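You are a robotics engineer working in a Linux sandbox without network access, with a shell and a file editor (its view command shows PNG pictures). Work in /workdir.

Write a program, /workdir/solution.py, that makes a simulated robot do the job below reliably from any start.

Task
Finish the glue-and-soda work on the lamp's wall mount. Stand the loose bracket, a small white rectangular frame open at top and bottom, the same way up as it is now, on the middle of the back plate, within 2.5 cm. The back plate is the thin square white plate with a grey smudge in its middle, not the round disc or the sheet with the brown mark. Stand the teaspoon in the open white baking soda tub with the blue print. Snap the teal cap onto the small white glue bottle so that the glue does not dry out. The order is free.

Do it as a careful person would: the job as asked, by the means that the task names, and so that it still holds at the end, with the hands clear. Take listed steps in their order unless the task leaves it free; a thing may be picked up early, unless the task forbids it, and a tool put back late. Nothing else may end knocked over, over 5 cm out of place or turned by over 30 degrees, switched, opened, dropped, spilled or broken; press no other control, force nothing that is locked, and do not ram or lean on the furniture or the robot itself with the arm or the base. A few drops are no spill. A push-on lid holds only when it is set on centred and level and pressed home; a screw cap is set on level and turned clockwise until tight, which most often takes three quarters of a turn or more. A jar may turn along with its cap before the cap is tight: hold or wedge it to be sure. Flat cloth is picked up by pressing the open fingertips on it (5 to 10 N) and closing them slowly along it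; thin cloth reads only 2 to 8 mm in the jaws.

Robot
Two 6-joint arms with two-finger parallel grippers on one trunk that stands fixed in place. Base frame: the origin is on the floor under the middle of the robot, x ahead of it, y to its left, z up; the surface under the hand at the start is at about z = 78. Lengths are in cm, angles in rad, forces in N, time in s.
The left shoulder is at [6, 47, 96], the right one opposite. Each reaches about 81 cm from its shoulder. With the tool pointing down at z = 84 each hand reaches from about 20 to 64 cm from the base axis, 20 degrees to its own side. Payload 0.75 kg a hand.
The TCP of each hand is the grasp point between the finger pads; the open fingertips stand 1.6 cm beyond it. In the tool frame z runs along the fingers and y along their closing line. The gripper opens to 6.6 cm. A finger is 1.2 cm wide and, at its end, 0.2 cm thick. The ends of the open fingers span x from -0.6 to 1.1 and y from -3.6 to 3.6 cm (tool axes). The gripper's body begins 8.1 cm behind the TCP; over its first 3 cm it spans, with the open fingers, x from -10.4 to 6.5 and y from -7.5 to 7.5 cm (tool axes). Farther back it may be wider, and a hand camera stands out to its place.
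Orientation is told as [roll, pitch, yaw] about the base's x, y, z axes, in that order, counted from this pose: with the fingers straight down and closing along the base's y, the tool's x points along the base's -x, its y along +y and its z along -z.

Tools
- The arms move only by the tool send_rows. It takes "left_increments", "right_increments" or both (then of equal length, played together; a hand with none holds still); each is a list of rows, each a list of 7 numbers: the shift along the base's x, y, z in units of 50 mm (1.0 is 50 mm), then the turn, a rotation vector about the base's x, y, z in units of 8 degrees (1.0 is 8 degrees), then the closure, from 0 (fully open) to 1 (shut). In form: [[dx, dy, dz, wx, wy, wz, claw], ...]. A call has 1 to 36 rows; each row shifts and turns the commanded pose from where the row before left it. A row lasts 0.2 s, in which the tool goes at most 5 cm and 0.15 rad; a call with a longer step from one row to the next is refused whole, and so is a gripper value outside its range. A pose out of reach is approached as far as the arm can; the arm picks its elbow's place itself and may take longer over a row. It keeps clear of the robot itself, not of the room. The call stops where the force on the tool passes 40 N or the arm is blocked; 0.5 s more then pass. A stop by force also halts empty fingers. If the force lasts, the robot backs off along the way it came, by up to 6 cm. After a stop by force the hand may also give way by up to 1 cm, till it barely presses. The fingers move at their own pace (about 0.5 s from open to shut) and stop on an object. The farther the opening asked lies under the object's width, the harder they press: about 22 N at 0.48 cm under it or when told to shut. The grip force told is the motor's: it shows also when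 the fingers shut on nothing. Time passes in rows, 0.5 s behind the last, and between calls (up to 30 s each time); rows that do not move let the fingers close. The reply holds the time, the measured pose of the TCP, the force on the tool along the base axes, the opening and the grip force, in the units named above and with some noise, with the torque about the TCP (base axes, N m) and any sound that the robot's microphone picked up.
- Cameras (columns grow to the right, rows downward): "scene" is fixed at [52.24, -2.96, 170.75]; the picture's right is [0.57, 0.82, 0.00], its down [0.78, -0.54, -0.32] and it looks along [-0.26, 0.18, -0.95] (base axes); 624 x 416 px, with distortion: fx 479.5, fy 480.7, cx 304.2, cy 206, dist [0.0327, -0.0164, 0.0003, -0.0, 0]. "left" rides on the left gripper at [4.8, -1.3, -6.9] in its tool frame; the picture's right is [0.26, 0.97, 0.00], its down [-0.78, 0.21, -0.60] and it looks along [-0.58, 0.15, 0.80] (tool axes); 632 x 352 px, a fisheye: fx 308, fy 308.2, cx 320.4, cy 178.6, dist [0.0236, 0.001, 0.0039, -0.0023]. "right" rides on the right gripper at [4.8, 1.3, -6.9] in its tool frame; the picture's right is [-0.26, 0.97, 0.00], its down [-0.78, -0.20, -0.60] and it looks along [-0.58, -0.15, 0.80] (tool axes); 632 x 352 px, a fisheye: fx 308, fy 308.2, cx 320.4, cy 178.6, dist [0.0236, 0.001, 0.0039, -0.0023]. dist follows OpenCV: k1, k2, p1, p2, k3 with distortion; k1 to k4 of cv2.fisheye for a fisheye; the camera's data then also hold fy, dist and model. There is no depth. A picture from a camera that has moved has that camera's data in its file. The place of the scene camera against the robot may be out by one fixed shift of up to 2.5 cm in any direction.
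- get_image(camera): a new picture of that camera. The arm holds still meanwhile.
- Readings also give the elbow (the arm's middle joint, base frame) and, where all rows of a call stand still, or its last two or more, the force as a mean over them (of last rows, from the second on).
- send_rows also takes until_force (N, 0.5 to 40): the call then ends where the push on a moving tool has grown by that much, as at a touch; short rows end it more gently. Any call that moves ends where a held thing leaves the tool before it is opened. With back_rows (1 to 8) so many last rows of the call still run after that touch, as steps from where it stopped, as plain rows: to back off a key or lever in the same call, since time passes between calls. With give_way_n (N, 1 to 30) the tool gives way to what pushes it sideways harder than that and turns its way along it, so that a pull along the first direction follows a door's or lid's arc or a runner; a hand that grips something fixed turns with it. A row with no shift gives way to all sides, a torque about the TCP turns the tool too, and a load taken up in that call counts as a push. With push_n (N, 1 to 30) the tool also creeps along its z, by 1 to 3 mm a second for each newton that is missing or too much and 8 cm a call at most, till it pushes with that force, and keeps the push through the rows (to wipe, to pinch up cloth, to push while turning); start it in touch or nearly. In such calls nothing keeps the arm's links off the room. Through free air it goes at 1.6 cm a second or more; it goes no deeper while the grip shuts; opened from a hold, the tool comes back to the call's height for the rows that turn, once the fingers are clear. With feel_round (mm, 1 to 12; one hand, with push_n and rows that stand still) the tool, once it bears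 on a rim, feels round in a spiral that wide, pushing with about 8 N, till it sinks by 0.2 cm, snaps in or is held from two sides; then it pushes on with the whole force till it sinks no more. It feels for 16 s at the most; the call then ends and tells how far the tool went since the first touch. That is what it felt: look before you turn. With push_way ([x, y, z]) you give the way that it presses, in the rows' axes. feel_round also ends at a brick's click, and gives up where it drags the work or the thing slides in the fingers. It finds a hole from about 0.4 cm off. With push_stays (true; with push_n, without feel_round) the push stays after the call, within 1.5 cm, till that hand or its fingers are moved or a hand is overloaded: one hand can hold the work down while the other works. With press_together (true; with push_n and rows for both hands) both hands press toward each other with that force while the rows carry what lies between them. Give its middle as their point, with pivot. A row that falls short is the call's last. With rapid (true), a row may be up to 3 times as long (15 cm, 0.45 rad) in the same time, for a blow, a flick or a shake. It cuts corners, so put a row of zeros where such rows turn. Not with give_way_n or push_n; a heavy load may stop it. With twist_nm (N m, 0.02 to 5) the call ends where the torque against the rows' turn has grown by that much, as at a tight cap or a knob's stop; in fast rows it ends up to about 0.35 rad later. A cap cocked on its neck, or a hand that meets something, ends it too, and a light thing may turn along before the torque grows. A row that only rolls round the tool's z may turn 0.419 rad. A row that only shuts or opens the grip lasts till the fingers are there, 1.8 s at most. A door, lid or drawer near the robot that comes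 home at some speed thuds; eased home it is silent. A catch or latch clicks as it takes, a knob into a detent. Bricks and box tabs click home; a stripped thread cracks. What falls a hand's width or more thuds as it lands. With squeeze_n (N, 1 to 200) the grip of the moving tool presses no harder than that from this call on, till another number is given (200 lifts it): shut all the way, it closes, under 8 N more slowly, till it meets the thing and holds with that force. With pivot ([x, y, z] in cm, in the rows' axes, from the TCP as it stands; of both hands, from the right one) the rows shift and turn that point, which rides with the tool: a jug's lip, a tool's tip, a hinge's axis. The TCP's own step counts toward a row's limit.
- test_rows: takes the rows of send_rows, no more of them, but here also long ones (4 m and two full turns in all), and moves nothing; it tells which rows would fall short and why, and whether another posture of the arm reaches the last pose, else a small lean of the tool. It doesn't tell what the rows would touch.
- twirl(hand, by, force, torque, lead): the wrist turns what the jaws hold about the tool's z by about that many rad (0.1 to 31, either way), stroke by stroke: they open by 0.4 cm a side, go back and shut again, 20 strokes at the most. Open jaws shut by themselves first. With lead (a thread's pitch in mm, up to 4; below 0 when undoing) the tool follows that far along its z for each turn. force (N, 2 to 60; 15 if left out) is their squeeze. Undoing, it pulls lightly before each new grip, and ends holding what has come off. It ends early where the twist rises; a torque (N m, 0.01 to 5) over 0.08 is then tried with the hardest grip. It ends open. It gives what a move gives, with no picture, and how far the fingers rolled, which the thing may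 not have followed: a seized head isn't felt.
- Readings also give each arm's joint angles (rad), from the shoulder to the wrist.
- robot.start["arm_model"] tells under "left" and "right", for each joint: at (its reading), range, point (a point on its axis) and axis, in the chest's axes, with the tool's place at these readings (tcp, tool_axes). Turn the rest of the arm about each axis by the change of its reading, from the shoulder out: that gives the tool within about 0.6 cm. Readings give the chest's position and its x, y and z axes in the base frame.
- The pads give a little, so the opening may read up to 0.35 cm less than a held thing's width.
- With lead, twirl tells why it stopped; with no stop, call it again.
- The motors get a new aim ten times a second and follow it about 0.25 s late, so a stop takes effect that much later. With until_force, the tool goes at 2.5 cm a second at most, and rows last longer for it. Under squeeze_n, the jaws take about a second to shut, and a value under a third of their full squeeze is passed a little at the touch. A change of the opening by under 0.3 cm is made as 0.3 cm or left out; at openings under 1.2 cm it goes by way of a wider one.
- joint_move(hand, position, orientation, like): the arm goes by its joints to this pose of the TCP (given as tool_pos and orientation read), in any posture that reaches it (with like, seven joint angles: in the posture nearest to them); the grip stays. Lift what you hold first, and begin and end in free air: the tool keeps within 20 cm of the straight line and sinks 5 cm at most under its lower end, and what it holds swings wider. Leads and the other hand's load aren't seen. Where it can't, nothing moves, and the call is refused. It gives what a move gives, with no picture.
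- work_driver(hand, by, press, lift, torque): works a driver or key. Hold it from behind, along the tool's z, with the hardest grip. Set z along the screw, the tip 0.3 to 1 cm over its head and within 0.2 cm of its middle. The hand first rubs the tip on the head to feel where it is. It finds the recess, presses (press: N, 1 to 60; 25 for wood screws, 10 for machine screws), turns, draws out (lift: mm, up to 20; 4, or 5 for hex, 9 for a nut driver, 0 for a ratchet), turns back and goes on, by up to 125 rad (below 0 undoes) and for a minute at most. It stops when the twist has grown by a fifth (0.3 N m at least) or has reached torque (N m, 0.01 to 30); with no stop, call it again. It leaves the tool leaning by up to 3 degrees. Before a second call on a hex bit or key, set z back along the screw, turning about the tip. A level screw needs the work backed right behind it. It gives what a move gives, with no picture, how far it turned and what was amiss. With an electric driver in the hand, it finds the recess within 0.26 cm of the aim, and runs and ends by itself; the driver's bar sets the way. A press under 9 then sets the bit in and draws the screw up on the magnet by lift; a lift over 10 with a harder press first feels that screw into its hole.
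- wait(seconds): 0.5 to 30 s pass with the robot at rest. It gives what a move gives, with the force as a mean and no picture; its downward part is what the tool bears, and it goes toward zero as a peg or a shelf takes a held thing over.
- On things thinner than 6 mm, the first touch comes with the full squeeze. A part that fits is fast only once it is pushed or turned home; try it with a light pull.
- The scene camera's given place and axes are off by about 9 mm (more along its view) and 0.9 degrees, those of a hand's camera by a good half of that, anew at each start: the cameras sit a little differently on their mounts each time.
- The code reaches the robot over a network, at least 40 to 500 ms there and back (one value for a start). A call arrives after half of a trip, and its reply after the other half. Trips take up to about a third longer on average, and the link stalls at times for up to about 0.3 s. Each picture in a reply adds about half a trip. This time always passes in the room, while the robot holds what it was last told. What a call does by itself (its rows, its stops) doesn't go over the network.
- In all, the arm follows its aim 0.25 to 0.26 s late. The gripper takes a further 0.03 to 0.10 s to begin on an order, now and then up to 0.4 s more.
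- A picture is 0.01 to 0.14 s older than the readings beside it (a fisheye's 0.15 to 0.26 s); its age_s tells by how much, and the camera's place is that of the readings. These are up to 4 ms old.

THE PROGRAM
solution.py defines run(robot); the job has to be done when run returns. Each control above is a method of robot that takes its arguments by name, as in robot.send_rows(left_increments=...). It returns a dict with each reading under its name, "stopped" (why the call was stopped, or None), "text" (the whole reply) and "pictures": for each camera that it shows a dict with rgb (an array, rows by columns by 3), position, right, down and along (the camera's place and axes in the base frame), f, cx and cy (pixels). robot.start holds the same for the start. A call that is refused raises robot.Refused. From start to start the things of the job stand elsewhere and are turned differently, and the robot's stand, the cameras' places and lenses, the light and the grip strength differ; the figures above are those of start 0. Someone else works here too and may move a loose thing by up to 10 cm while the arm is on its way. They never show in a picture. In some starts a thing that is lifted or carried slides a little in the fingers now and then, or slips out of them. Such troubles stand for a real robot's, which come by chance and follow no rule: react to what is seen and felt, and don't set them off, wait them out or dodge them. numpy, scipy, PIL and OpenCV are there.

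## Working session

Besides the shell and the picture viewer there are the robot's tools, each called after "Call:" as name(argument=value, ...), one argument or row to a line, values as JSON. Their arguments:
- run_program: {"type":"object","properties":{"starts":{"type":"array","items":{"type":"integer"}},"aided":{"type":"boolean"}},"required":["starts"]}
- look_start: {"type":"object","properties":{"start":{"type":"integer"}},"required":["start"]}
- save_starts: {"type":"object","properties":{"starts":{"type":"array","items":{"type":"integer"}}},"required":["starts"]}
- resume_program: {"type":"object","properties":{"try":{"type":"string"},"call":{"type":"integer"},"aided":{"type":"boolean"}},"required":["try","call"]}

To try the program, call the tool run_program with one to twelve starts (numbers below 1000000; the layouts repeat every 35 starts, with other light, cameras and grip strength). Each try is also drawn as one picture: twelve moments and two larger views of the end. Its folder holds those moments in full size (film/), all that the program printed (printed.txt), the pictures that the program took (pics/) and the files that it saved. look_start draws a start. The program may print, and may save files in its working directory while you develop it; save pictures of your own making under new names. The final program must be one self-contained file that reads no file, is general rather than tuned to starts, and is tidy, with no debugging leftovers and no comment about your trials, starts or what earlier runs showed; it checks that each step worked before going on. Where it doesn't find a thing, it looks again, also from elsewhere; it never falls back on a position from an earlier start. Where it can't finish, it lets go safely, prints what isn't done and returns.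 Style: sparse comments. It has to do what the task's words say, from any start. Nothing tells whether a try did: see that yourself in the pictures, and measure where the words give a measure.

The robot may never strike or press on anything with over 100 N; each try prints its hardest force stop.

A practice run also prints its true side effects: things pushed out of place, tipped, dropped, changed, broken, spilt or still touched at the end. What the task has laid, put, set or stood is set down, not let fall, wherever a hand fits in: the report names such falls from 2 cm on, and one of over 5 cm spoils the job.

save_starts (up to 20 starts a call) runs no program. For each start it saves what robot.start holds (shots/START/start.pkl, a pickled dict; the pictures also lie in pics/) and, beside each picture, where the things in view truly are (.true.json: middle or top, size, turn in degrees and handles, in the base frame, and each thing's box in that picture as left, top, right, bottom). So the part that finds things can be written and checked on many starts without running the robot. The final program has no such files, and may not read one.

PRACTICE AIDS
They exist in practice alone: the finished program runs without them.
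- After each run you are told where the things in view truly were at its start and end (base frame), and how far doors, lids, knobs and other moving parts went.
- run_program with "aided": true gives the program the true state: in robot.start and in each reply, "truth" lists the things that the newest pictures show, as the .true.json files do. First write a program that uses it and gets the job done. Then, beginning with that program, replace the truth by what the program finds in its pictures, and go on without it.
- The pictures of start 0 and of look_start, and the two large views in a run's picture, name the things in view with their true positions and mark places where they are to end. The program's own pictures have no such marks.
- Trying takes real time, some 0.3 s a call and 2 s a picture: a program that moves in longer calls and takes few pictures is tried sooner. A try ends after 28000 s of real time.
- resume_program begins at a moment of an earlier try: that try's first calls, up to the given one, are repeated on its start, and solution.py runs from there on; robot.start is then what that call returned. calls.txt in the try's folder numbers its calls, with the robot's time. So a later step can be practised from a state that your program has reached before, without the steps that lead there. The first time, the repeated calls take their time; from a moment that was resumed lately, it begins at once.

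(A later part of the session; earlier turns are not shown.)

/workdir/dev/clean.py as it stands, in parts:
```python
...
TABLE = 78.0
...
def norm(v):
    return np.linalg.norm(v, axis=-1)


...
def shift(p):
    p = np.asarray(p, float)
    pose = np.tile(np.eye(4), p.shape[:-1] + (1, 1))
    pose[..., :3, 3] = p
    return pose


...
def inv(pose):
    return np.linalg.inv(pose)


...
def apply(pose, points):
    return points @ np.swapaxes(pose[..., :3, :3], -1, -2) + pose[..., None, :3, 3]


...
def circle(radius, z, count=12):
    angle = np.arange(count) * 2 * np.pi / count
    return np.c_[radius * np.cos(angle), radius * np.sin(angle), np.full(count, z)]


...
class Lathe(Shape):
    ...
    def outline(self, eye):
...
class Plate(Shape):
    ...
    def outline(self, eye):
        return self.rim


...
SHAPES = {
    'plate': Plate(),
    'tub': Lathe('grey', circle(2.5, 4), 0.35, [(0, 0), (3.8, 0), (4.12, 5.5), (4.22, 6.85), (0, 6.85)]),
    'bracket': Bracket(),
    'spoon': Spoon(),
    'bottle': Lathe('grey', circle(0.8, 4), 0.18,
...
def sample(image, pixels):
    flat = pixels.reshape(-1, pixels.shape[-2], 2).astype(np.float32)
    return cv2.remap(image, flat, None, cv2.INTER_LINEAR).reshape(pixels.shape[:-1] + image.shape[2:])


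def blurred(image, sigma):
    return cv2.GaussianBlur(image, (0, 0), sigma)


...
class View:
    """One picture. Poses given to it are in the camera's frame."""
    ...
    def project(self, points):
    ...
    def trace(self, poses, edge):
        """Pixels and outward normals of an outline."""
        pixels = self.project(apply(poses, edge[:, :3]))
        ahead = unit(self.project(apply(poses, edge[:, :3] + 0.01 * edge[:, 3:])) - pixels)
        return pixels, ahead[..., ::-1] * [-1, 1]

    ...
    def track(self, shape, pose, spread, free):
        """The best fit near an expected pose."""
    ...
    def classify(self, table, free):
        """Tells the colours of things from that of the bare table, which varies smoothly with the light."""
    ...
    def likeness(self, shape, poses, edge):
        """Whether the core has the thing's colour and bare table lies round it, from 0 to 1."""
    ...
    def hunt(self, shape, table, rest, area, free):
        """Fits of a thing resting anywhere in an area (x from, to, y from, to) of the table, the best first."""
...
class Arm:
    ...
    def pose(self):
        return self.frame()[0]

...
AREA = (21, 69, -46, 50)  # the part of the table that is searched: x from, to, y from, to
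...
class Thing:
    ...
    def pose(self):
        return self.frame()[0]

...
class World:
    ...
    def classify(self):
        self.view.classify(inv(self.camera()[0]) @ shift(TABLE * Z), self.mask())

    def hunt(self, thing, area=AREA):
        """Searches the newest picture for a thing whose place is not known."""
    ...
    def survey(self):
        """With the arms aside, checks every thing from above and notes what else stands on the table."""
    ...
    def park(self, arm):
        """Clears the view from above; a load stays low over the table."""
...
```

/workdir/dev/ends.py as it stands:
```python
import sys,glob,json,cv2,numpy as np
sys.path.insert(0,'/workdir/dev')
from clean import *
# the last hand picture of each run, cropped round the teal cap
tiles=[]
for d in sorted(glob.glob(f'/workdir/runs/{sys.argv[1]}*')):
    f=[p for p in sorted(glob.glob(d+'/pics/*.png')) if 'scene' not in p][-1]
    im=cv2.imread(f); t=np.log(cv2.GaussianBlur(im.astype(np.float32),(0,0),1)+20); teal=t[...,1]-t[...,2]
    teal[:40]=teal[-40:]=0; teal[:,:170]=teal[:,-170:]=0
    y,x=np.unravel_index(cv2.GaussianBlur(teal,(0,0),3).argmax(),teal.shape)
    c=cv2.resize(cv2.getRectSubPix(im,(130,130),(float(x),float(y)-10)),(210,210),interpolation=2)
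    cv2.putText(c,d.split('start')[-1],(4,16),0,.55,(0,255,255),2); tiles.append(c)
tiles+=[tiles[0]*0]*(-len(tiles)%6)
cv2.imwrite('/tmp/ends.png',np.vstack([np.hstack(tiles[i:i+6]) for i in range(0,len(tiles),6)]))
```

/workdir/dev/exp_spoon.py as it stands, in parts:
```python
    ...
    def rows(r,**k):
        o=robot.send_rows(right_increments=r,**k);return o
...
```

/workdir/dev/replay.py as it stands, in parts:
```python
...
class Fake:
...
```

View /tmp/v.png

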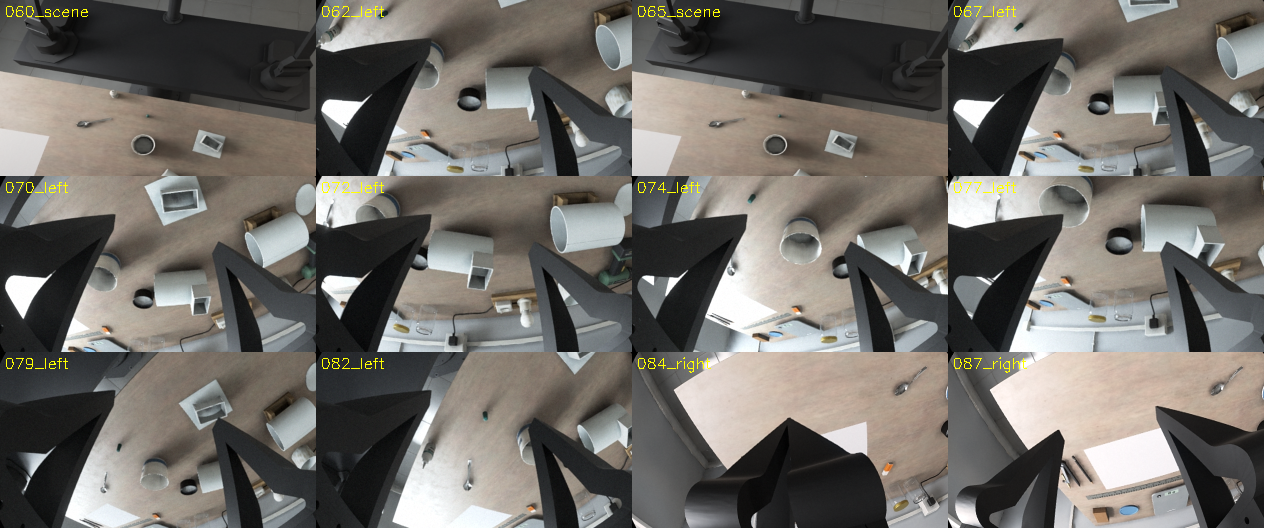

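Call:
run_program(
  starts=[405,406,407,408,409,410,411,412,413,414,415,416],
)

```text
start 405: the program ran to its end; ended at 555 s after 281 calls; force stops 0; side effects: none; picture: runs/033_start405/film.png
truly, at the start (base frame, cm): bracket box middle [43.8, 18.7, 80.0], turned -90.0 degrees; back plate middle [38.4, 28.8, 78.1], turned -149.0 degrees; teaspoon middle [39.8, -16.6, 78.7], turned 1.0 degrees; soda tub middle [57.4, -9.0, 81.5], turned 142.0 degrees; instant glue bottle middle [26.1, 0.9, 82.3], turned -50.0 degrees; glue cap middle [33.0, 5.0, 79.4], turned -90.0 degrees; pipe lamp body middle [60.8, 21.0, 83.6], turned -114.0 degrees; small powder cup middle [62.3, 7.8, 79.6], turned -90.0 degrees; marked pipe middle [57.0, 48.0, 84.8], turned -90.0 degrees; pipe cradle middle [57.0, 48.0, 79.8], turned -90.0 degrees
truly, at the end (base frame, cm): bracket box middle [38.5, 28.7, 80.2], turned -89.0 degrees; back plate middle [38.4, 28.8, 78.1], turned -149.0 degrees; teaspoon middle [58.0, -6.2, 83.8], turned -98.0 degrees; soda tub middle [57.4, -9.0, 81.5], turned 142.0 degrees; instant glue bottle middle [26.1, 0.8, 82.3], turned -50.0 degrees; pencil middle [58.6, -63.5, 78.4], turned 4.0 degrees; drawing compass middle [58.1, -68.5, 78.6], turned 0.0 degrees; paper sheet middle [60.5, -45.0, 78.0], its own corners [[49.7, -30.3, 78.0], [50.2, -60.0, 78.0], [71.2, -59.7, 78.0], [70.7, -30.0, 78.0]], 100% lying open; compass leg middle [59.6, -70.9, 78.6], turned to 12.0 degrees (shut 0.0, open 75.0)
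truly, parts that move: compass leg turns from 0 (shut) to 75 (open) degrees: 12 at the start, 12 to 12 on the way, 12 at the end; kitchen scale tare button slides from 0 (shut) to 2 (open) mm: -0 at the start, -0 to -0 on the way, -0 at the end
snap the cap onto the glue bottle: the bottle is not where it was expected
snap the cap onto the glue bottle: the bottle is not where it was expected
snap the cap onto the glue bottle: the bottle was not found
stand the teaspoon in the soda tub: the spoon slipped out of the fingers
stand the teaspoon in the soda tub: the spoon is not where it was expected
done: stand the bracket on the back plate
done: snap the cap onto the glue bottle
done: stand the teaspoon in the soda tub

start 406: the program ran to its end; ended at 286 s after 172 calls; force stops 0; side effects: none; picture: runs/033_start406/film.png
truly, at the start (base frame, cm): bracket box middle [34.4, 22.1, 80.0], turned -90.0 degrees; back plate middle [49.9, 21.6, 78.1], turned -111.0 degrees; teaspoon middle [42.4, -21.9, 78.7], turned -84.0 degrees; soda tub middle [51.9, 9.2, 81.5], turned 34.0 degrees; instant glue bottle middle [51.9, -9.5, 82.3], turned 156.0 degrees; glue cap middle [38.0, 0.0, 79.4], turned -90.0 degrees
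truly, at the end (base frame, cm): bracket box middle [49.9, 21.6, 80.2], turned -171.0 degrees; back plate middle [49.9, 21.6, 78.1], turned -111.0 degrees; teaspoon middle [53.4, 11.7, 83.9], turned -115.0 degrees; soda tub middle [51.9, 9.3, 81.5], turned 34.0 degrees; instant glue bottle middle [51.7, -9.7, 82.3], turned 156.0 degrees; marked pipe middle [62.0, 43.0, 84.8], turned -90.0 degrees; top disc middle [60.0, 60.0, 78.1], turned -90.0 degrees; pipe cradle middle [62.0, 43.0, 79.8], turned -90.0 degrees; paper sheet middle [65.5, -50.0, 78.0], its own corners [[54.7, -35.3, 78.0], [55.3, -65.0, 78.0], [76.3, -64.7, 78.0], [75.7, -35.0, 78.0]], 100% lying open
done: stand the bracket on the back plate
done: snap the cap onto the glue bottle
done: stand the teaspoon in the soda tub

start 407: the program ran to its end; ended at 321 s after 177 calls; force stops 0; side effects: none; picture: runs/033_start407/film.png
truly, at the start (base frame, cm): bracket box middle [29.5, 11.0, 80.0], turned -90.0 degrees; back plate middle [41.9, 29.2, 78.1], turned -135.0 degrees; teaspoon middle [36.6, -26.7, 78.7], turned -32.0 degrees; soda tub middle [57.4, -4.8, 81.5], turned -101.0 degrees; instant glue bottle middle [27.5, -18.6, 82.3], turned 78.0 degrees; glue cap middle [33.0, 5.0, 79.4], turned -90.0 degrees; pipe lamp body middle [60.8, 21.0, 83.6], turned -114.0 degrees; small powder cup middle [62.3, 7.8, 79.6], turned -90.0 degrees
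truly, at the end (base frame, cm): bracket box middle [42.0, 29.1, 80.2], turned -120.0 degrees; back plate middle [41.9, 29.2, 78.1], turned -135.0 degrees; teaspoon middle [58.8, -2.1, 83.9], turned -122.0 degrees; soda tub middle [57.4, -4.7, 81.5], turned -100.0 degrees; instant glue bottle middle [27.5, -18.5, 82.3], turned 78.0 degrees; marked pipe middle [57.0, 48.0, 84.8], turned -90.0 degrees; glue cap middle [27.5, -18.5, 86.0], turned -113.0 degrees; pipe cradle middle [57.0, 48.0, 79.8], turned -90.0 degrees; top disc middle [55.0, 65.0, 78.1], turned -90.0 degrees; pencil middle [58.7, -63.5, 78.4], turned 4.0 degrees; drawing compass middle [58.2, -68.5, 78.6], turned 0.0 degrees; paper sheet middle [60.5, -45.0, 78.0], its own corners [[49.7, -30.3, 78.0], [50.3, -60.0, 78.0], [71.3, -59.7, 78.0], [70.7, -30.0, 78.0]], 100% lying open; compass leg middle [59.6, -70.9, 78.6], turned to 12.0 degrees (shut 0.0, open 75.0)
truly, parts that move: compass leg turns from 0 (shut) to 75 (open) degrees: 12 at the start, 12 to 12 on the way, 12 at the end
stand the bracket on the back plate: the bracket is not where it was expected
done: stand the bracket on the back plate
done: snap the cap onto the glue bottle
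done: stand the teaspoon in the soda tub

start 408: the program ran to its end; ended at 264 s after 163 calls; force stops 0; side effects: none; picture: runs/033_start408/film.png
truly, at the start (base frame, cm): bracket box middle [33.0, 26.7, 80.0], turned -90.0 degrees; back plate middle [45.4, 31.1, 78.1], turned 38.0 degrees; teaspoon middle [34.2, -29.6, 78.7], turned -71.0 degrees; soda tub middle [53.4, -8.0, 81.5], turned -149.0 degrees; instant glue bottle middle [28.7, 9.1, 82.3], turned 91.0 degrees; glue cap middle [33.0, 5.0, 79.4], turned -90.0 degrees; pipe lamp body middle [60.8, 21.0, 83.6], turned -114.0 degrees
truly, at the end (base frame, cm): bracket box middle [45.5, 31.1, 80.2], turned -126.0 degrees; back plate middle [45.4, 31.1, 78.1], turned 38.0 degrees; teaspoon middle [55.0, -5.5, 83.8], turned -118.0 degrees; soda tub middle [53.4, -7.9, 81.5], turned -149.0 degrees; instant glue bottle middle [28.6, 9.0, 82.3], turned 91.0 degrees; pipe cradle middle [57.0, 48.0, 79.8], turned -90.0 degrees; pencil middle [58.6, -63.5, 78.4], turned 4.0 degrees; drawing compass middle [58.1, -68.5, 78.6], turned 0.0 degrees; paper sheet middle [60.5, -45.0, 78.0], its own corners [[49.7, -30.3, 78.0], [50.2, -60.0, 78.0], [71.2, -59.7, 78.0], [70.7, -30.0, 78.0]], 100% lying open; compass leg middle [59.6, -70.9, 78.6], turned to 12.0 degrees (shut 0.0, open 75.0)
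truly, parts that move: compass leg turns from 0 (shut) to 75 (open) degrees: 12 at the start, 12 to 12 on the way, 12 at the end; test lamp switch turns from -12 (shut) to 12 (open) degrees: -12 at the start, -12 to -12 on the way, -12 at the end
done: stand the bracket on the back plate
done: snap the cap onto the glue bottle
done: stand the teaspoon in the soda tub

start 409: the program ran to its end; ended at 300 s after 163 calls; force stops 0; side effects: none; picture: runs/033_start409/film.png
truly, at the start (base frame, cm): bracket box middle [33.1, 19.6, 80.0], turned -90.0 degrees; back plate middle [45.6, 14.4, 78.1], turned 26.0 degrees; teaspoon middle [37.2, -22.4, 78.7], turned 8.0 degrees; soda tub middle [48.8, -12.7, 81.5], turned -110.0 degrees; instant glue bottle middle [28.1, -14.5, 82.3], turned -63.0 degrees; glue cap middle [33.0, 0.0, 79.4], turned -90.0 degrees; small powder cup middle [62.3, 2.8, 79.6], turned -90.0 degrees; pipe lamp body middle [60.8, 16.0, 83.6], turned -114.0 degrees
truly, at the end (base frame, cm): bracket box middle [45.6, 14.4, 80.2], turned 146.0 degrees; back plate middle [45.6, 14.4, 78.1], turned 25.0 degrees; teaspoon middle [48.3, -10.1, 83.7], turned -81.0 degrees; soda tub middle [48.8, -12.7, 81.5], turned -110.0 degrees; instant glue bottle middle [28.1, -14.4, 82.3], turned -64.0 degrees; marked pipe middle [57.0, 43.0, 84.8], turned -90.0 degrees; pipe cradle middle [57.0, 43.0, 79.8], turned -90.0 degrees; paper sheet middle [60.5, -50.0, 78.0], its own corners [[49.7, -35.3, 78.0], [50.3, -65.0, 78.0], [71.3, -64.7, 78.0], [70.7, -35.0, 78.0]], 100% lying open; glue cap middle [28.1, -14.4, 86.0], turned -109.0 degrees; pencil middle [58.7, -68.5, 78.4], turned 4.0 degrees; drawing compass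 middle [58.2, -73.5, 78.6], turned 0.0 degrees
done: stand the bracket on the back plate
done: snap the cap onto the glue bottle
done: stand the teaspoon in the soda tub

start 410: the program ran to its end; ended at 326 s after 165 calls; force stops 0; side effects: none; picture: runs/033_start410/film.png
truly, at the start (base frame, cm): bracket box middle [29.1, 6.1, 80.0], turned -90.0 degrees; back plate middle [40.2, 21.4, 78.1], turned 79.0 degrees; teaspoon middle [46.6, -21.6, 78.7], turned 58.0 degrees; soda tub middle [50.8, -6.9, 81.5], turned 118.0 degrees; instant glue bottle middle [39.7, 3.2, 82.3], turned 135.0 degrees; glue cap middle [33.0, 0.0, 79.4], turned -90.0 degrees; pipe lamp body middle [60.8, 16.0, 83.6], turned -114.0 degrees; small powder cup middle [62.3, 2.8, 79.6], turned -90.0 degrees
truly, at the end (base frame, cm): bracket box middle [40.2, 21.4, 80.2], turned -86.0 degrees; back plate middle [40.2, 21.4, 78.1], turned 79.0 degrees; teaspoon middle [53.5, -7.1, 83.7], turned -178.0 degrees; soda tub middle [50.8, -6.9, 81.5], turned 118.0 degrees; instant glue bottle middle [39.7, 3.2, 82.3], turned 136.0 degrees; marked pipe middle [57.0, 43.0, 84.8], turned -90.0 degrees; pipe cradle middle [57.0, 43.0, 79.8], turned -90.0 degrees; paper sheet middle [60.5, -50.0, 78.0], its own corners [[49.7, -35.3, 78.0], [50.2, -65.0, 78.0], [71.2, -64.7, 78.0], [70.7, -35.0, 78.0]], 100% lying open; pencil middle [58.6, -68.5, 78.4], turned 4.0 degrees; drawing compass middle [58.1, -73.5, 78.6], turned 0.0 degrees
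truly, parts that move: kitchen scale tare button slides from 0 (shut) to 2 (open) mm: -0 at the start, -0 to -0 on the way, -0 at the end
done: stand the bracket on the back plate
done: snap the cap onto the glue bottle
done: stand the teaspoon in the soda tub

start 411: the program ran to its end; ended at 338 s after 179 calls; force stops 0; side effects: none; picture: runs/033_start411/film.png
truly, at the start (base frame, cm): bracket box middle [33.5, 18.8, 80.0], turned -90.0 degrees; back plate middle [45.0, 25.0, 78.1], turned -17.0 degrees; teaspoon middle [46.6, -20.8, 78.7], turned 0.0 degrees; soda tub middle [42.0, 4.3, 81.5], turned -5.0 degrees; instant glue bottle middle [32.2, -1.2, 82.3], turned -74.0 degrees; glue cap middle [33.0, 5.0, 79.4], turned -90.0 degrees; pipe lamp body middle [60.8, 21.0, 83.6], turned -114.0 degrees; small powder cup middle [62.3, 7.8, 79.6], turned -90.0 degrees; marked pipe middle [57.0, 48.0, 84.8], turned -90.0 degrees
truly, at the end (base frame, cm): bracket box middle [45.2, 25.0, 80.2], turned 179.0 degrees; back plate middle [45.0, 25.0, 78.1], turned -17.0 degrees; teaspoon middle [43.6, 6.5, 83.7], turned -132.0 degrees; soda tub middle [42.0, 4.3, 81.5], turned -5.0 degrees; instant glue bottle middle [32.3, -1.2, 82.3], turned -73.0 degrees; marked pipe middle [57.0, 48.0, 84.8], turned -90.0 degrees; pipe cradle middle [57.0, 48.0, 79.8], turned -90.0 degrees; top disc middle [55.0, 65.0, 78.1], turned -90.0 degrees; pencil middle [58.6, -63.5, 78.4], turned 4.0 degrees; drawing compass middle [58.1, -68.5, 78.6], turned 0.0 degrees; paper sheet middle [60.5, -45.0, 78.0], its own corners [[49.7, -30.3, 78.0], [50.2, -60.0, 78.0], [71.2, -59.7, 78.0], [70.7, -30.0, 78.0]], 100% lying open
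truly, parts that move: compass leg turns from 0 (shut) to 75 (open) degrees: 12 at the start, 12 to 12 on the way, 12 at the end; kitchen scale tare button slides from 0 (shut) to 2 (open) mm: -0 at the start, -0 to -0 on the way, -0 at the end
stand the teaspoon in the soda tub: the spoon is not where it was expected
done: stand the bracket on the back plate
done: snap the cap onto the glue bottle
done: stand the teaspoon in the soda tub

start 412: the program ran to its end; ended at 384 s after 175 calls; force stops 0; side effects: none; picture: runs/033_start412/film.png
truly, at the start (base frame, cm): bracket box middle [41.5, 26.7, 80.0], turned -90.0 degrees; back plate middle [51.9, 28.2, 78.1], turned 6.0 degrees; teaspoon middle [47.5, -19.5, 78.7], turned 50.0 degrees; soda tub middle [51.1, 12.7, 81.5], turned -111.0 degrees; instant glue bottle middle [32.5, 12.5, 82.3], turned 82.0 degrees; glue cap middle [38.0, 10.0, 79.4], turned -90.0 degrees; pipe lamp body middle [65.8, 26.0, 83.6], turned -114.0 degrees; small powder cup middle [67.3, 12.8, 79.6], turned -90.0 degrees
truly, at the end (base frame, cm): bracket box middle [51.9, 28.3, 80.2], turned -114.0 degrees; back plate middle [51.9, 28.2, 78.1], turned 6.0 degrees; teaspoon middle [53.5, 14.3, 83.8], turned -146.0 degrees; soda tub middle [51.2, 12.8, 81.5], turned -111.0 degrees; instant glue bottle middle [32.5, 12.4, 82.3], turned 81.0 degrees; marked pipe middle [62.0, 53.0, 84.8], turned -90.0 degrees; pipe cradle middle [62.0, 53.0, 79.8], turned -90.0 degrees; drawing compass middle [63.1, -63.5, 78.6], turned 0.0 degrees; pencil middle [63.6, -58.5, 78.4], turned 4.0 degrees; glue cap middle [32.5, 12.4, 86.0], turned -95.0 degrees
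truly, parts that move: test lamp switch turns from -12 (shut) to 12 (open) degrees: -12 at the start, -12 to -12 on the way, -12 at the end; kitchen scale tare button slides from 0 (shut) to 2 (open) mm: -0 at the start, -0 to -0 on the way, -0 at the end
stand the teaspoon in the soda tub: the spoon is not where it was expected
done: stand the bracket on the back plate
done: snap the cap onto the glue bottle
done: stand the teaspoon in the soda tub

start 413: the program ran to its end; ended at 290 s after 163 calls; force stops 0; side effects: none; picture: runs/033_start413/film.png
truly, at the start (base frame, cm): bracket box middle [33.4, 23.0, 80.0], turned -90.0 degrees; back plate middle [46.7, 7.1, 78.1], turned 164.0 degrees; teaspoon middle [51.9, -18.6, 78.7], turned -171.0 degrees; soda tub middle [49.8, -10.1, 81.5], turned -93.0 degrees; instant glue bottle middle [28.1, -14.9, 82.3], turned -53.0 degrees; glue cap middle [33.0, 5.0, 79.4], turned -90.0 degrees; pipe lamp body middle [60.8, 21.0, 83.6], turned -114.0 degrees; small powder cup middle [62.3, 7.8, 79.6], turned -90.0 degrees
truly, at the end (base frame, cm): bracket box middle [46.9, 7.1, 80.2], turned -136.0 degrees; back plate middle [46.7, 7.1, 78.1], turned 164.0 degrees; teaspoon middle [50.1, -7.4, 83.7], turned -93.0 degrees; soda tub middle [49.8, -10.1, 81.5], turned -93.0 degrees; instant glue bottle middle [28.1, -14.9, 82.3], turned -54.0 degrees; pencil middle [58.7, -63.5, 78.4], turned 4.0 degrees; drawing compass middle [58.2, -68.5, 78.6], turned 0.0 degrees; glue cap middle [28.1, -14.9, 86.0], turned -109.0 degrees; paper sheet middle [60.5, -45.0, 78.0], its own corners [[49.7, -30.3, 78.0], [50.3, -60.0, 78.0], [71.3, -59.7, 78.0], [70.7, -30.0, 78.0]], 100% lying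 open; compass leg middle [59.6, -70.9, 78.6], turned to 12.0 degrees (shut 0.0, open 75.0)
truly, parts that move: compass leg turns from 0 (shut) to 75 (open) degrees: 12 at the start, 12 to 12 on the way, 12 at the end; kitchen scale tare button slides from 0 (shut) to 2 (open) mm: -0 at the start, -0 to -0 on the way, -0 at the end
done: stand the bracket on the back plate
done: snap the cap onto the glue bottle
done: stand the teaspoon in the soda tub

start 414: the program ran to its end; ended at 316 s after 170 calls; force stops 0; side effects: none; picture: runs/033_start414/film.png
truly, at the start (base frame, cm): bracket box middle [29.3, 29.4, 80.0], turned -90.0 degrees; back plate middle [43.0, 15.8, 78.1], turned -99.0 degrees; teaspoon middle [48.7, -13.7, 78.7], turned -82.0 degrees; soda tub middle [59.6, -3.1, 81.5], turned 60.0 degrees; instant glue bottle middle [37.7, -6.6, 82.3], turned 51.0 degrees; glue cap middle [33.0, 5.0, 79.4], turned -90.0 degrees; pipe lamp body middle [60.8, 21.0, 83.6], turned -114.0 degrees; small powder cup middle [62.3, 7.8, 79.6], turned -90.0 degrees; marked pipe middle [57.0, 48.0, 84.8], turned -90.0 degrees; pipe cradle middle [57.0, 48.0, 79.8], turned -90.0 degrees
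truly, at the end (base frame, cm): bracket box middle [43.0, 15.8, 80.2], turned -143.0 degrees; back plate middle [43.0, 15.8, 78.1], turned -99.0 degrees; teaspoon middle [60.7, -1.2, 83.4], turned -121.0 degrees; soda tub middle [59.6, -3.1, 81.5], turned 61.0 degrees; instant glue bottle middle [37.7, -6.6, 82.3], turned 51.0 degrees; marked pipe middle [57.0, 48.0, 84.8], turned -90.0 degrees; pipe cradle middle [57.0, 48.0, 79.8], turned -90.0 degrees; top disc middle [55.0, 65.0, 78.1], turned -90.0 degrees; pencil middle [58.7, -63.5, 78.4], turned 4.0 degrees; drawing compass middle [58.2, -68.5, 78.6], turned 0.0 degrees; paper sheet middle [60.5, -45.0, 78.0], its own corners [[49.7, -30.3, 78.0], [50.3, -60.0, 78.0], [71.3, -59.7, 78.0], [70.7, -30.0, 78.0]], 100% lying open; compass leg middle [59.6, -70.9, 78.6], turned to 12.0 degrees (shut 0.0, open 75.0)
truly, parts that move: compass leg turns from 0 (shut) to 75 (open) degrees: 12 at the start, 12 to 12 on the way, 12 at the end; kitchen scale tare button slides from 0 (shut) to 2 (open) mm: -0 at the start, -0 to -0 on the way, -0 at the end; test lamp switch turns from -12 (shut) to 12 (open) degrees: -12 at the start, -12 to -12 on the way, -12 at the end
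done: stand the bracket on the back plate
done: snap the cap onto the glue bottle
done: stand the teaspoon in the soda tub

start 415: the program ran to its end; ended at 287 s after 163 calls; force stops 0; side effects: none; picture: runs/033_start415/film.png
truly, at the start (base frame, cm): bracket box middle [33.9, 30.6, 80.0], turned -90.0 degrees; back plate middle [45.8, 23.7, 78.1], turned -149.0 degrees; teaspoon middle [47.0, -16.8, 78.7], turned 157.0 degrees; soda tub middle [39.3, 6.1, 81.5], turned 92.0 degrees; instant glue bottle middle [42.3, -5.1, 82.3], turned -66.0 degrees; glue cap middle [33.0, 5.0, 79.4], turned -90.0 degrees; pipe lamp body middle [60.8, 21.0, 83.6], turned -114.0 degrees; small powder cup middle [62.3, 7.8, 79.6], turned -90.0 degrees
truly, at the end (base frame, cm): bracket box middle [45.7, 23.7, 80.2], turned -179.0 degrees; back plate middle [45.8, 23.7, 78.1], turned -149.0 degrees; teaspoon middle [42.4, 6.7, 84.0], turned -161.0 degrees; soda tub middle [39.3, 6.1, 81.5], turned 92.0 degrees; instant glue bottle middle [42.1, -5.2, 82.3], turned -65.0 degrees; marked pipe middle [57.0, 48.0, 84.8], turned -90.0 degrees; pipe cradle middle [57.0, 48.0, 79.8], turned -90.0 degrees; top disc middle [55.0, 65.0, 78.1], turned -90.0 degrees; pencil middle [58.7, -63.5, 78.4], turned 4.0 degrees; drawing compass middle [58.2, -68.5, 78.6], turned 0.0 degrees; paper sheet middle [60.5, -45.0, 78.0], its own corners [[49.7, -30.3, 78.0], [50.3, -60.0, 78.0], [71.3, -59.7, 78.0], [70.7, -30.0, 78.0]], 100% lying open
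truly, parts that move: compass leg turns from 0 (shut) to 75 (open) degrees: 12 at the start, 12 to 12 on the way, 12 at the end; test lamp switch turns from -12 (shut) to 12 (open) degrees: -12 at the start, -12 to -12 on the way, -12 at the end; kitchen scale tare button slides from 0 (shut) to 2 (open) mm: -0 at the start, -0 to -0 on the way, -0 at the end
done: stand the bracket on the back plate
done: snap the cap onto the glue bottle
done: stand the teaspoon in the soda tub

start 416: the program ran to its end; ended at 307 s after 174 calls; force stops 0; side effects: none; picture: runs/033_start416/film.png
truly, at the start (base frame, cm): bracket box middle [47.4, 5.6, 80.0], turned -90.0 degrees; back plate middle [42.0, 25.0, 78.1], turned -158.0 degrees; teaspoon middle [55.7, -17.5, 78.7], turned -14.0 degrees; soda tub middle [51.4, -5.0, 81.5], turned -90.0 degrees; instant glue bottle middle [33.3, -4.8, 82.3], turned 6.0 degrees; glue cap middle [38.0, 0.0, 79.4], turned -90.0 degrees
truly, at the end (base frame, cm): bracket box middle [41.8, 25.2, 80.2], turned 7.0 degrees; back plate middle [42.0, 25.0, 78.1], turned -158.0 degrees; teaspoon middle [51.4, -2.3, 83.7], turned -100.0 degrees; soda tub middle [51.4, -5.0, 81.5], turned -90.0 degrees; instant glue bottle middle [33.4, -4.8, 82.3], turned 6.0 degrees
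truly, parts that move: kitchen scale tare button slides from 0 (shut) to 2 (open) mm: -0 at the start, -0 to -0 on the way, -0 at the end
done: stand the bracket on the back plate
done: snap the cap onto the glue bottle
done: stand the teaspoon in the soda tub
```

```bash
cd /workdir; cmp solution.py dev/final_a.py && echo same; python3 dev/ends.py 033; ls runs/033_start405/pics | grep png | sed 's/.png//g;s/_left/l/;s/_right/r/;s/_scene/S/' | tr '\n' ' ' | cut -c1-520
```

```text
same
000l 000r 000S 004S 007l 009l 012l 015l 017l 020l 024l 026l 028l 031l 037l 041l 042S 044l 046l 049l 056l 059l 061S 063l 066l 068l 071l 073l 076l 078S 081r 083r 086r 088r 091r 093S 095l 097l 100l 102l 104l 108r 110r 114l 116l 119l 122r 126l 129r 132r 135l 138r 141S 143l 145l 147l 150l 152l 155r 158r 161l 163l 166l 168l 171l 173l 175l 178l 183l 188l 189r 191l 192r 194l 195r 197l 198r 200l 201r 217l 219l 221S 223r 225r 229r 231r 233r 235r 244S 247r 249r 252r 255r 258S 261r 263r 265r 269r 271r 273r 275r 280r 285r 286l 
```

View /tmp/ends.png

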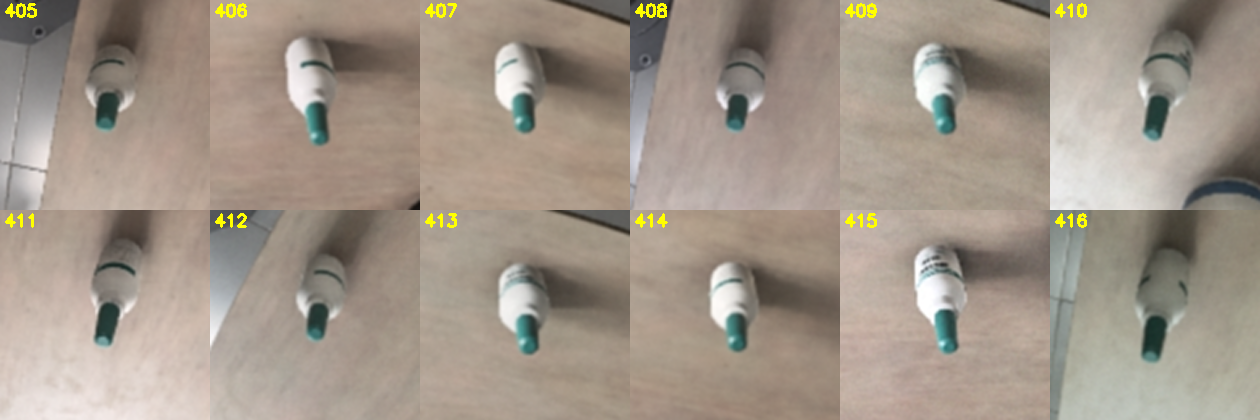

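```bash
cd /workdir; python3 - <<'E'
import cv2,numpy as np,glob
ims=[]
for n in (61,63,66,68,71,73,76,81,83,86,88,91,95,97,100,102,104,108,110,114,143,145,147,150):
    f=glob.glob(f'runs/033_start405/pics/{n:03d}_*.png')[0]
    im=cv2.resize(cv2.imread(f),(316,176),interpolation=3)
    cv2.putText(im,f.split('/')[-1][:-4],(4,16),0,.5,(0,255,255),1); ims.append(im)
cv2.imwrite('/tmp/v.png',np.vstack([np.hstack(ims[i:i+4]) for i in range(0,24,4)]))
E
```

```text
(no output)
```

View /tmp/v.png

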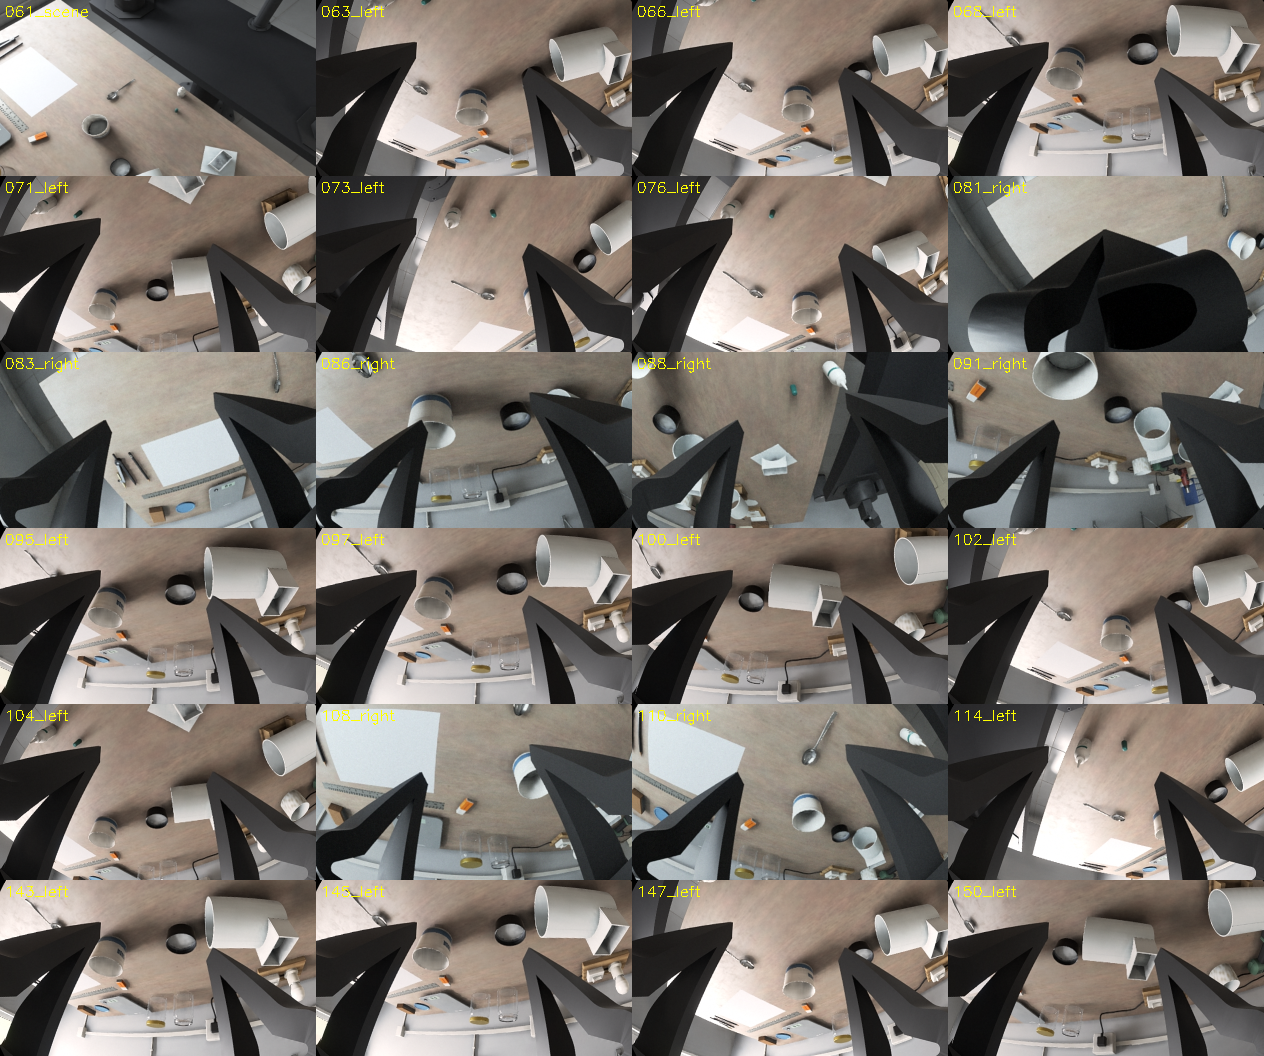

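```bash
cd /workdir; cat > dev/hb.py <<'E'
import sys,glob,json,cv2,numpy as np
sys.path.insert(0,'/workdir/dev')
from clean import *
np.set_printoptions(precision=1,suppress=True)
def load(f):
    p=json.load(open(f[:-4]+'.json')); p['rgb']=cv2.imread(f)[...,::-1].copy(); return View(p),p['rgb']
def study(f,true,area=AREA,top=3):
    v,rgb=load(f); table=inv(v.pose)@shift(TABLE*Z); free=v.free
    if v.fisheye: free=v.free*(blurred(v.tones[...,0],3)>np.log(62))
    v.classify(table,free); s=SHAPES['bottle']
    fits=v.hunt(s,table,np.eye(4),area,free); print(f[5:])
    def say(tag,fit):
        e=s.outline(inv(fit.pose)[:3,3]); core=sample(v.colours['grey'],v.project(apply(fit.pose,s.core))).mean()
        print('  ',tag,(v.pose@fit.pose)[:3,3],'score %.2f alike %.2f core %.2f seen %.2f merit %.2f'%(fit.score,v.likeness(s,fit.pose,e),core,fit.seen,fit.merit))
    for fit in fits[:top]: say('hunt',fit)
    fit=v.track(s,table@shift([*true,0]),np.diag([1.5,1.5,.8,.02,.02,.01])**2,free)
    if not fit: return np.zeros((200,400,3),np.uint8)
    say('true',fit); px=v.trace(fit.pose,s.outline(inv(fit.pose)[:3,3]))[0]; c=px.mean(0); n=int(max(40,np.ptp(px,axis=0).max()*1.6))
    out=[cv2.resize(cv2.getRectSubPix(a,(n,n),tuple(map(float,c))),(200,200),interpolation=2) for a in (rgb[...,::-1].copy(),np.dstack([v.colours['bare']*255]*3).astype(np.uint8))]
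    for q in (px-c)*200/n+100: cv2.circle(out[0],tuple(q.astype(int).tolist()),0,(0,0,255),-1)
    return np.hstack(out)
if __name__=='__main__':
    t=[study('runs/033_start405/pics/061_scene.png',(26.1,.9)),study('runs/032_start367/pics/060_scene.png',(25.6,-15.6)),
       study('runs/033_start405/pics/073_left.png',(26.1,.9),(21,45,-16,16)),study('runs/033_start405/pics/114_left.png',(26.1,.9),(21,45,-16,16)),
       study('runs/033_start405/pics/161_left.png',(26.1,.9),(21,45,-16,16)),study('runs/032_start367/pics/079_left.png',(25.6,-15.6),(21,45,-16,16))]
    cv2.imwrite('/tmp/v.png',np.vstack([np.hstack(t[:3]),np.hstack(t[3:])]))
E
python3 dev/hb.py
```

```text
033_start405/pics/061_scene.png
   hunt [ 44.  -14.3  77.8] score 0.28 alike 0.97 core 1.00 seen 1.00 merit 0.62
   hunt [ 44.7 -14.2  78.1] score 0.20 alike 0.95 core 0.99 seen 1.00 merit 0.57
   hunt [ 44.8 -14.2  78.2] score 0.20 alike 0.94 core 0.99 seen 1.00 merit 0.57
   true [25.1  2.  78.1] score 0.46 alike 0.63 core 0.78 seen 1.00 merit 0.33
032_start367/pics/060_scene.png
   hunt [ 42.4 -22.8  77.8] score 0.42 alike 0.98 core 1.00 seen 1.00 merit 0.70
   hunt [ 42.3 -22.2  78. ] score 0.39 alike 0.93 core 1.00 seen 1.00 merit 0.66
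   hunt [48.8 12.4 78. ] score 0.11 alike 1.00 core 0.99 seen 1.00 merit 0.55
   true [ 26.1 -15.   77.9] score 0.36 alike 0.59 core 0.75 seen 1.00 merit 0.28
033_start405/pics/073_left.png
   hunt [23.9 -3.1 78.2] score 0.39 alike 0.84 core 0.67 seen 1.00 merit 0.61
   hunt [29.8  3.6 77.9] score 0.20 alike 0.86 core 0.71 seen 1.00 merit 0.53
   hunt [ 42.4 -15.8  77.8] score -0.01 alike 0.93 core 0.99 seen 1.00 merit 0.46
   true [23.9 -2.8 78.6] score 0.39 alike 0.84 core 0.67 seen 1.00 merit 0.19
033_start405/pics/114_left.png
   hunt [23.9  0.3 78. ] score 0.17 alike 0.96 core 1.00 seen 1.00 merit 0.57
   hunt [23.9 -0.  78.3] score 0.18 alike 0.95 core 1.00 seen 1.00 merit 0.56
   hunt [30.3  4.4 77.8] score 0.15 alike 0.86 core 0.72 seen 1.00 merit 0.50
   true [24.6 -2.7 79.2] score 0.33 alike 0.82 core 0.64 seen 1.00 merit 0.13
033_start405/pics/161_left.png
   hunt [24.  -0.1 77.8] score 0.16 alike 0.96 core 1.00 seen 1.00 merit 0.56
   hunt [23.9  0.1 78. ] score 0.17 alike 0.94 core 1.00 seen 1.00 merit 0.55
   hunt [ 43.5 -15.8  77.8] score 0.02 alike 0.98 core 1.00 seen 1.00 merit 0.50
   true [24.6 -2.8 79.2] score 0.35 alike 0.86 core 0.72 seen 1.00 merit 0.14
032_start367/pics/079_left.png
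   hunt [42.4 15.4 77.9] score -0.01 alike 1.00 core 1.00 seen 1.00 merit 0.50
   hunt [29.6  7.9 77.7] score 0.11 alike 0.81 core 0.63 seen 1.00 merit 0.46
   hunt [29.4  8.8 77.5] score 0.20 alike 0.71 core 0.42 seen 1.00 merit 0.46
   true [ 25.4 -15.6  78.2] score 0.44 alike 0.55 core 1.00 seen 0.46 merit 0.29
```

View /tmp/v.png

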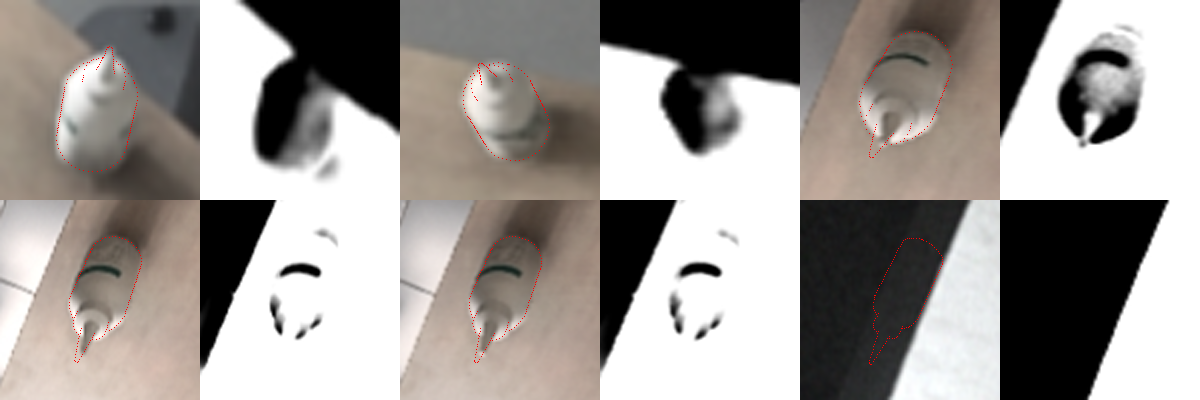

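```bash
cd /workdir; cat > dev/hunts.py <<'E'
# first survey on every logged scene picture; saves each thing's candidates (score, core, around, seen, error)
import sys,glob,json,pickle,cv2,numpy as np,copy
sys.path.insert(0,'/workdir/dev')
import clean as C, replay
from clean import *
N={'plate':'back plate','tub':'soda tub','bracket':'bracket box','bottle':'instant glue bottle','cap':'glue cap','spoon':'teaspoon'}
def truth(s):
    T={}
    for f in glob.glob(f'shots/{s%35}/pics/*.true.json'):
        for t in json.load(open(f))['things']: T[t['name']]=t['centre']
    lamp={0:0}; return T
F=replay.Fake('runs/031_start245',9); base=World(F)
for a in base.arms: base.park(a)
base.robot=None
for a in base.arms: a.robot=None
class R:
    def get_image(s,camera): return {'pictures':{'scene':s.p}}
runs={}
for d in sorted(glob.glob('runs/0[0-9][0-9]_start*')):
    fs=sorted(glob.glob(d+'/pics/00[2-5]_scene.png'))
    if fs and int(d[5:8])>=8: runs[int(d.split('start')[1])]=fs[0]
out={}; part=int(sys.argv[1])
vh=View.hunt
def hunt(v,shape,table,rest,area,free):
    fits=vh(v,shape,table,rest,area,free); name=next(k for k in SHAPES if SHAPES[k] is shape); rows=[]
    for f in fits:
        e=shape.outline(inv(f.pose)[:3,3]); px,n=v.trace(f.pose,e)
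        ar=sample(v.colours['bare'],px+n*1.2*v.focal[0]/norm(f.pose[:3,3])).mean(); core=sample(v.colours[shape.colour],v.project(apply(f.pose,shape.core))).mean()
        rows.append((f.score,core,ar,f.seen,f.merit,*(inv(table)@f.pose)[:2,3]))
    cur[name]=np.array(rows); return fits
View.hunt=hunt
for s,f in sorted(runs.items())[part::2]:
    w=copy.deepcopy(base)
    for k,t in w.things.items(): t.shape=SHAPES[k]
    w.robot=R(); p=json.load(open(f[:-4]+'.json')); p['rgb']=cv2.imread(f)[...,::-1].copy(); w.robot.p=p; cur={}
    w.survey(); T=truth(s)
    out[s]=dict(cands=cur,found={k:None if t.lost else t.pose[:2,3] for k,t in w.things.items()},true={k:T.get(N[k]) for k in N})
pickle.dump(out,open(f'/tmp/hunts{part}.pkl','wb'))
E
cat > dev/hunts_rep.py <<'E'
import pickle,numpy as np
np.set_printoptions(precision=2,suppress=True)
D={**pickle.load(open('/tmp/hunts0.pkl','rb')),**pickle.load(open('/tmp/hunts1.pkl','rb'))}
if __name__=='__main__':
  print(len(D))
  for k in ('plate','tub','bracket','spoon','bottle','cap'):
    ok=0; lost=[]; wrong=[]
    for s,d in sorted(D.items()):
        t=d['true'][k]
        if t is None: continue
        f=d['found'][k]
        if f is None: lost.append(s)
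        elif np.linalg.norm(f-t[:2])>4.5: wrong.append(s)
        else: ok+=1
    print(k,ok,'lost',lost,'wrong',wrong)
E
(OMP_NUM_THREADS=1 python3 dev/hunts.py 0 & OMP_NUM_THREADS=1 python3 dev/hunts.py 1; wait) 2>&1 | tail -5; python3 dev/hunts_rep.py
```

```text
113
plate 113 lost [] wrong []
tub 113 lost [] wrong []
bracket 113 lost [] wrong []
spoon 113 lost [] wrong []
bottle 110 lost [367] wrong [197, 405]
cap 112 lost [405] wrong []
```

```bash
cd /workdir; cat > /tmp/h2.py <<'E'
import sys; sys.path.insert(0,'dev')
from hunts_rep import *
ramp=lambda v,a,b:np.clip((v-a)/(b-a),0,1)
def split(d,k):
    c=d['cands'][k]; e=np.linalg.norm(c[:,5:]-d['true'][k][:2],axis=1); return c[e<3.6],c[e>5]
for s in (197,367,405):
    t,g=split(D[s],'bottle'); print(s,D[s]['true']['bottle'],'T',t[0] if len(t) else None,'\n    G',g[0])
rules={'now':lambda c:(c[:,0]+(c[:,1]+c[:,2]**2)/2),
 'lin':lambda c:(c[:,0]+(c[:,1]+c[:,2])/2),
 'ramp.3-.8':lambda c:(c[:,0]+(c[:,1]+ramp(c[:,2],.3,.8))/2),
 'both':lambda c:(c[:,0]+(ramp(c[:,1],0,.8)+ramp(c[:,2],.3,.8))/2),
 '1.3s':lambda c:(1.3*c[:,0]+.85*(c[:,1]+c[:,2]**2)/2),
 '1.3s both':lambda c:(1.3*c[:,0]+.8*(ramp(c[:,1],0,.8)+ramp(c[:,2],.3,.8))/2),
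 '1.5s lin':lambda c:(1.5*c[:,0]+.7*(c[:,1]+c[:,2])/2)}
for name,r in rules.items():
    print(name)
    for k in ('plate','tub','bracket','spoon','bottle','cap'):
        T=[];G=[]
        for s,d in D.items():
            if d['true'][k] is None: continue
            t,g=split(d,k); m=lambda c:(r(c)*(.25+.25*c[:,3])).max() if len(c) else 0
            if len(t): T.append(m(t)); G.append(m(g))
        T,G=np.array(T),np.array(G)
        if k in('bottle','cap','spoon') or (T-G).min()<.08: print('  ',k,len(T),'true low',np.sort(T)[:3],'ghost high',np.sort(G)[-2:],'margins',np.sort(T-G)[:5])
E
python3 /tmp/h2.py
```

```text
197 [27.5, -18.6, 82.3] T [  0.19   1.     0.94   1.     0.57  28.87 -15.57] 
    G [  0.48   1.     0.79   1.     0.65  23.76 -36.51]
367 [25.6, -15.6, 82.3] T [  0.35   0.75   0.67   1.     0.48  26.15 -15.35] 
    G [ 0.09  1.    1.    1.    0.55 49.71 18.4 ]
405 [26.1, 0.9, 82.3] T [ 0.46  0.76  0.69  1.    0.54 26.25  1.57] 
    G [ 0.28  0.67  1.    1.    0.56 34.84  6.79]
now
   plate 112 true low [0.44 0.78 0.85] ghost high [0.76 0.77] margins [-0.05  0.19  0.19  0.22  0.23]
   tub 111 true low [0.53 0.71 0.76] ghost high [0.68 0.7 ] margins [-0.11  0.11  0.14  0.15  0.16]
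   bracket 111 true low [0.43 0.74 0.74] ghost high [0.57 0.57] margins [-0.01  0.2   0.2   0.2   0.21]
   spoon 111 true low [0.52 0.73 0.75] ghost high [0.68 0.7 ] margins [-0.05  0.06  0.11  0.13  0.14]
   bottle 112 true low [0.48 0.54 0.56] ghost high [0.66 0.67] margins [-0.08 -0.07 -0.05 -0.02  0.02]Traceback (most recent call last):
  File "/tmp/h2.py", line 21, in <module>
    t,g=split(d,k); m=lambda c:(r(c)*(.25+.25*c[:,3])).max() if len(c) else 0
        ~~~~~^^^^^
  File "/tmp/h2.py", line 5, in split
    c=d['cands'][k]; e=np.linalg.norm(c[:,5:]-d['true'][k][:2],axis=1); return c[e<3.6],c[e>5]
                                      ~^^^^^^
IndexError: too many indices for array: array is 1-dimensional, but 2 were indexed
```

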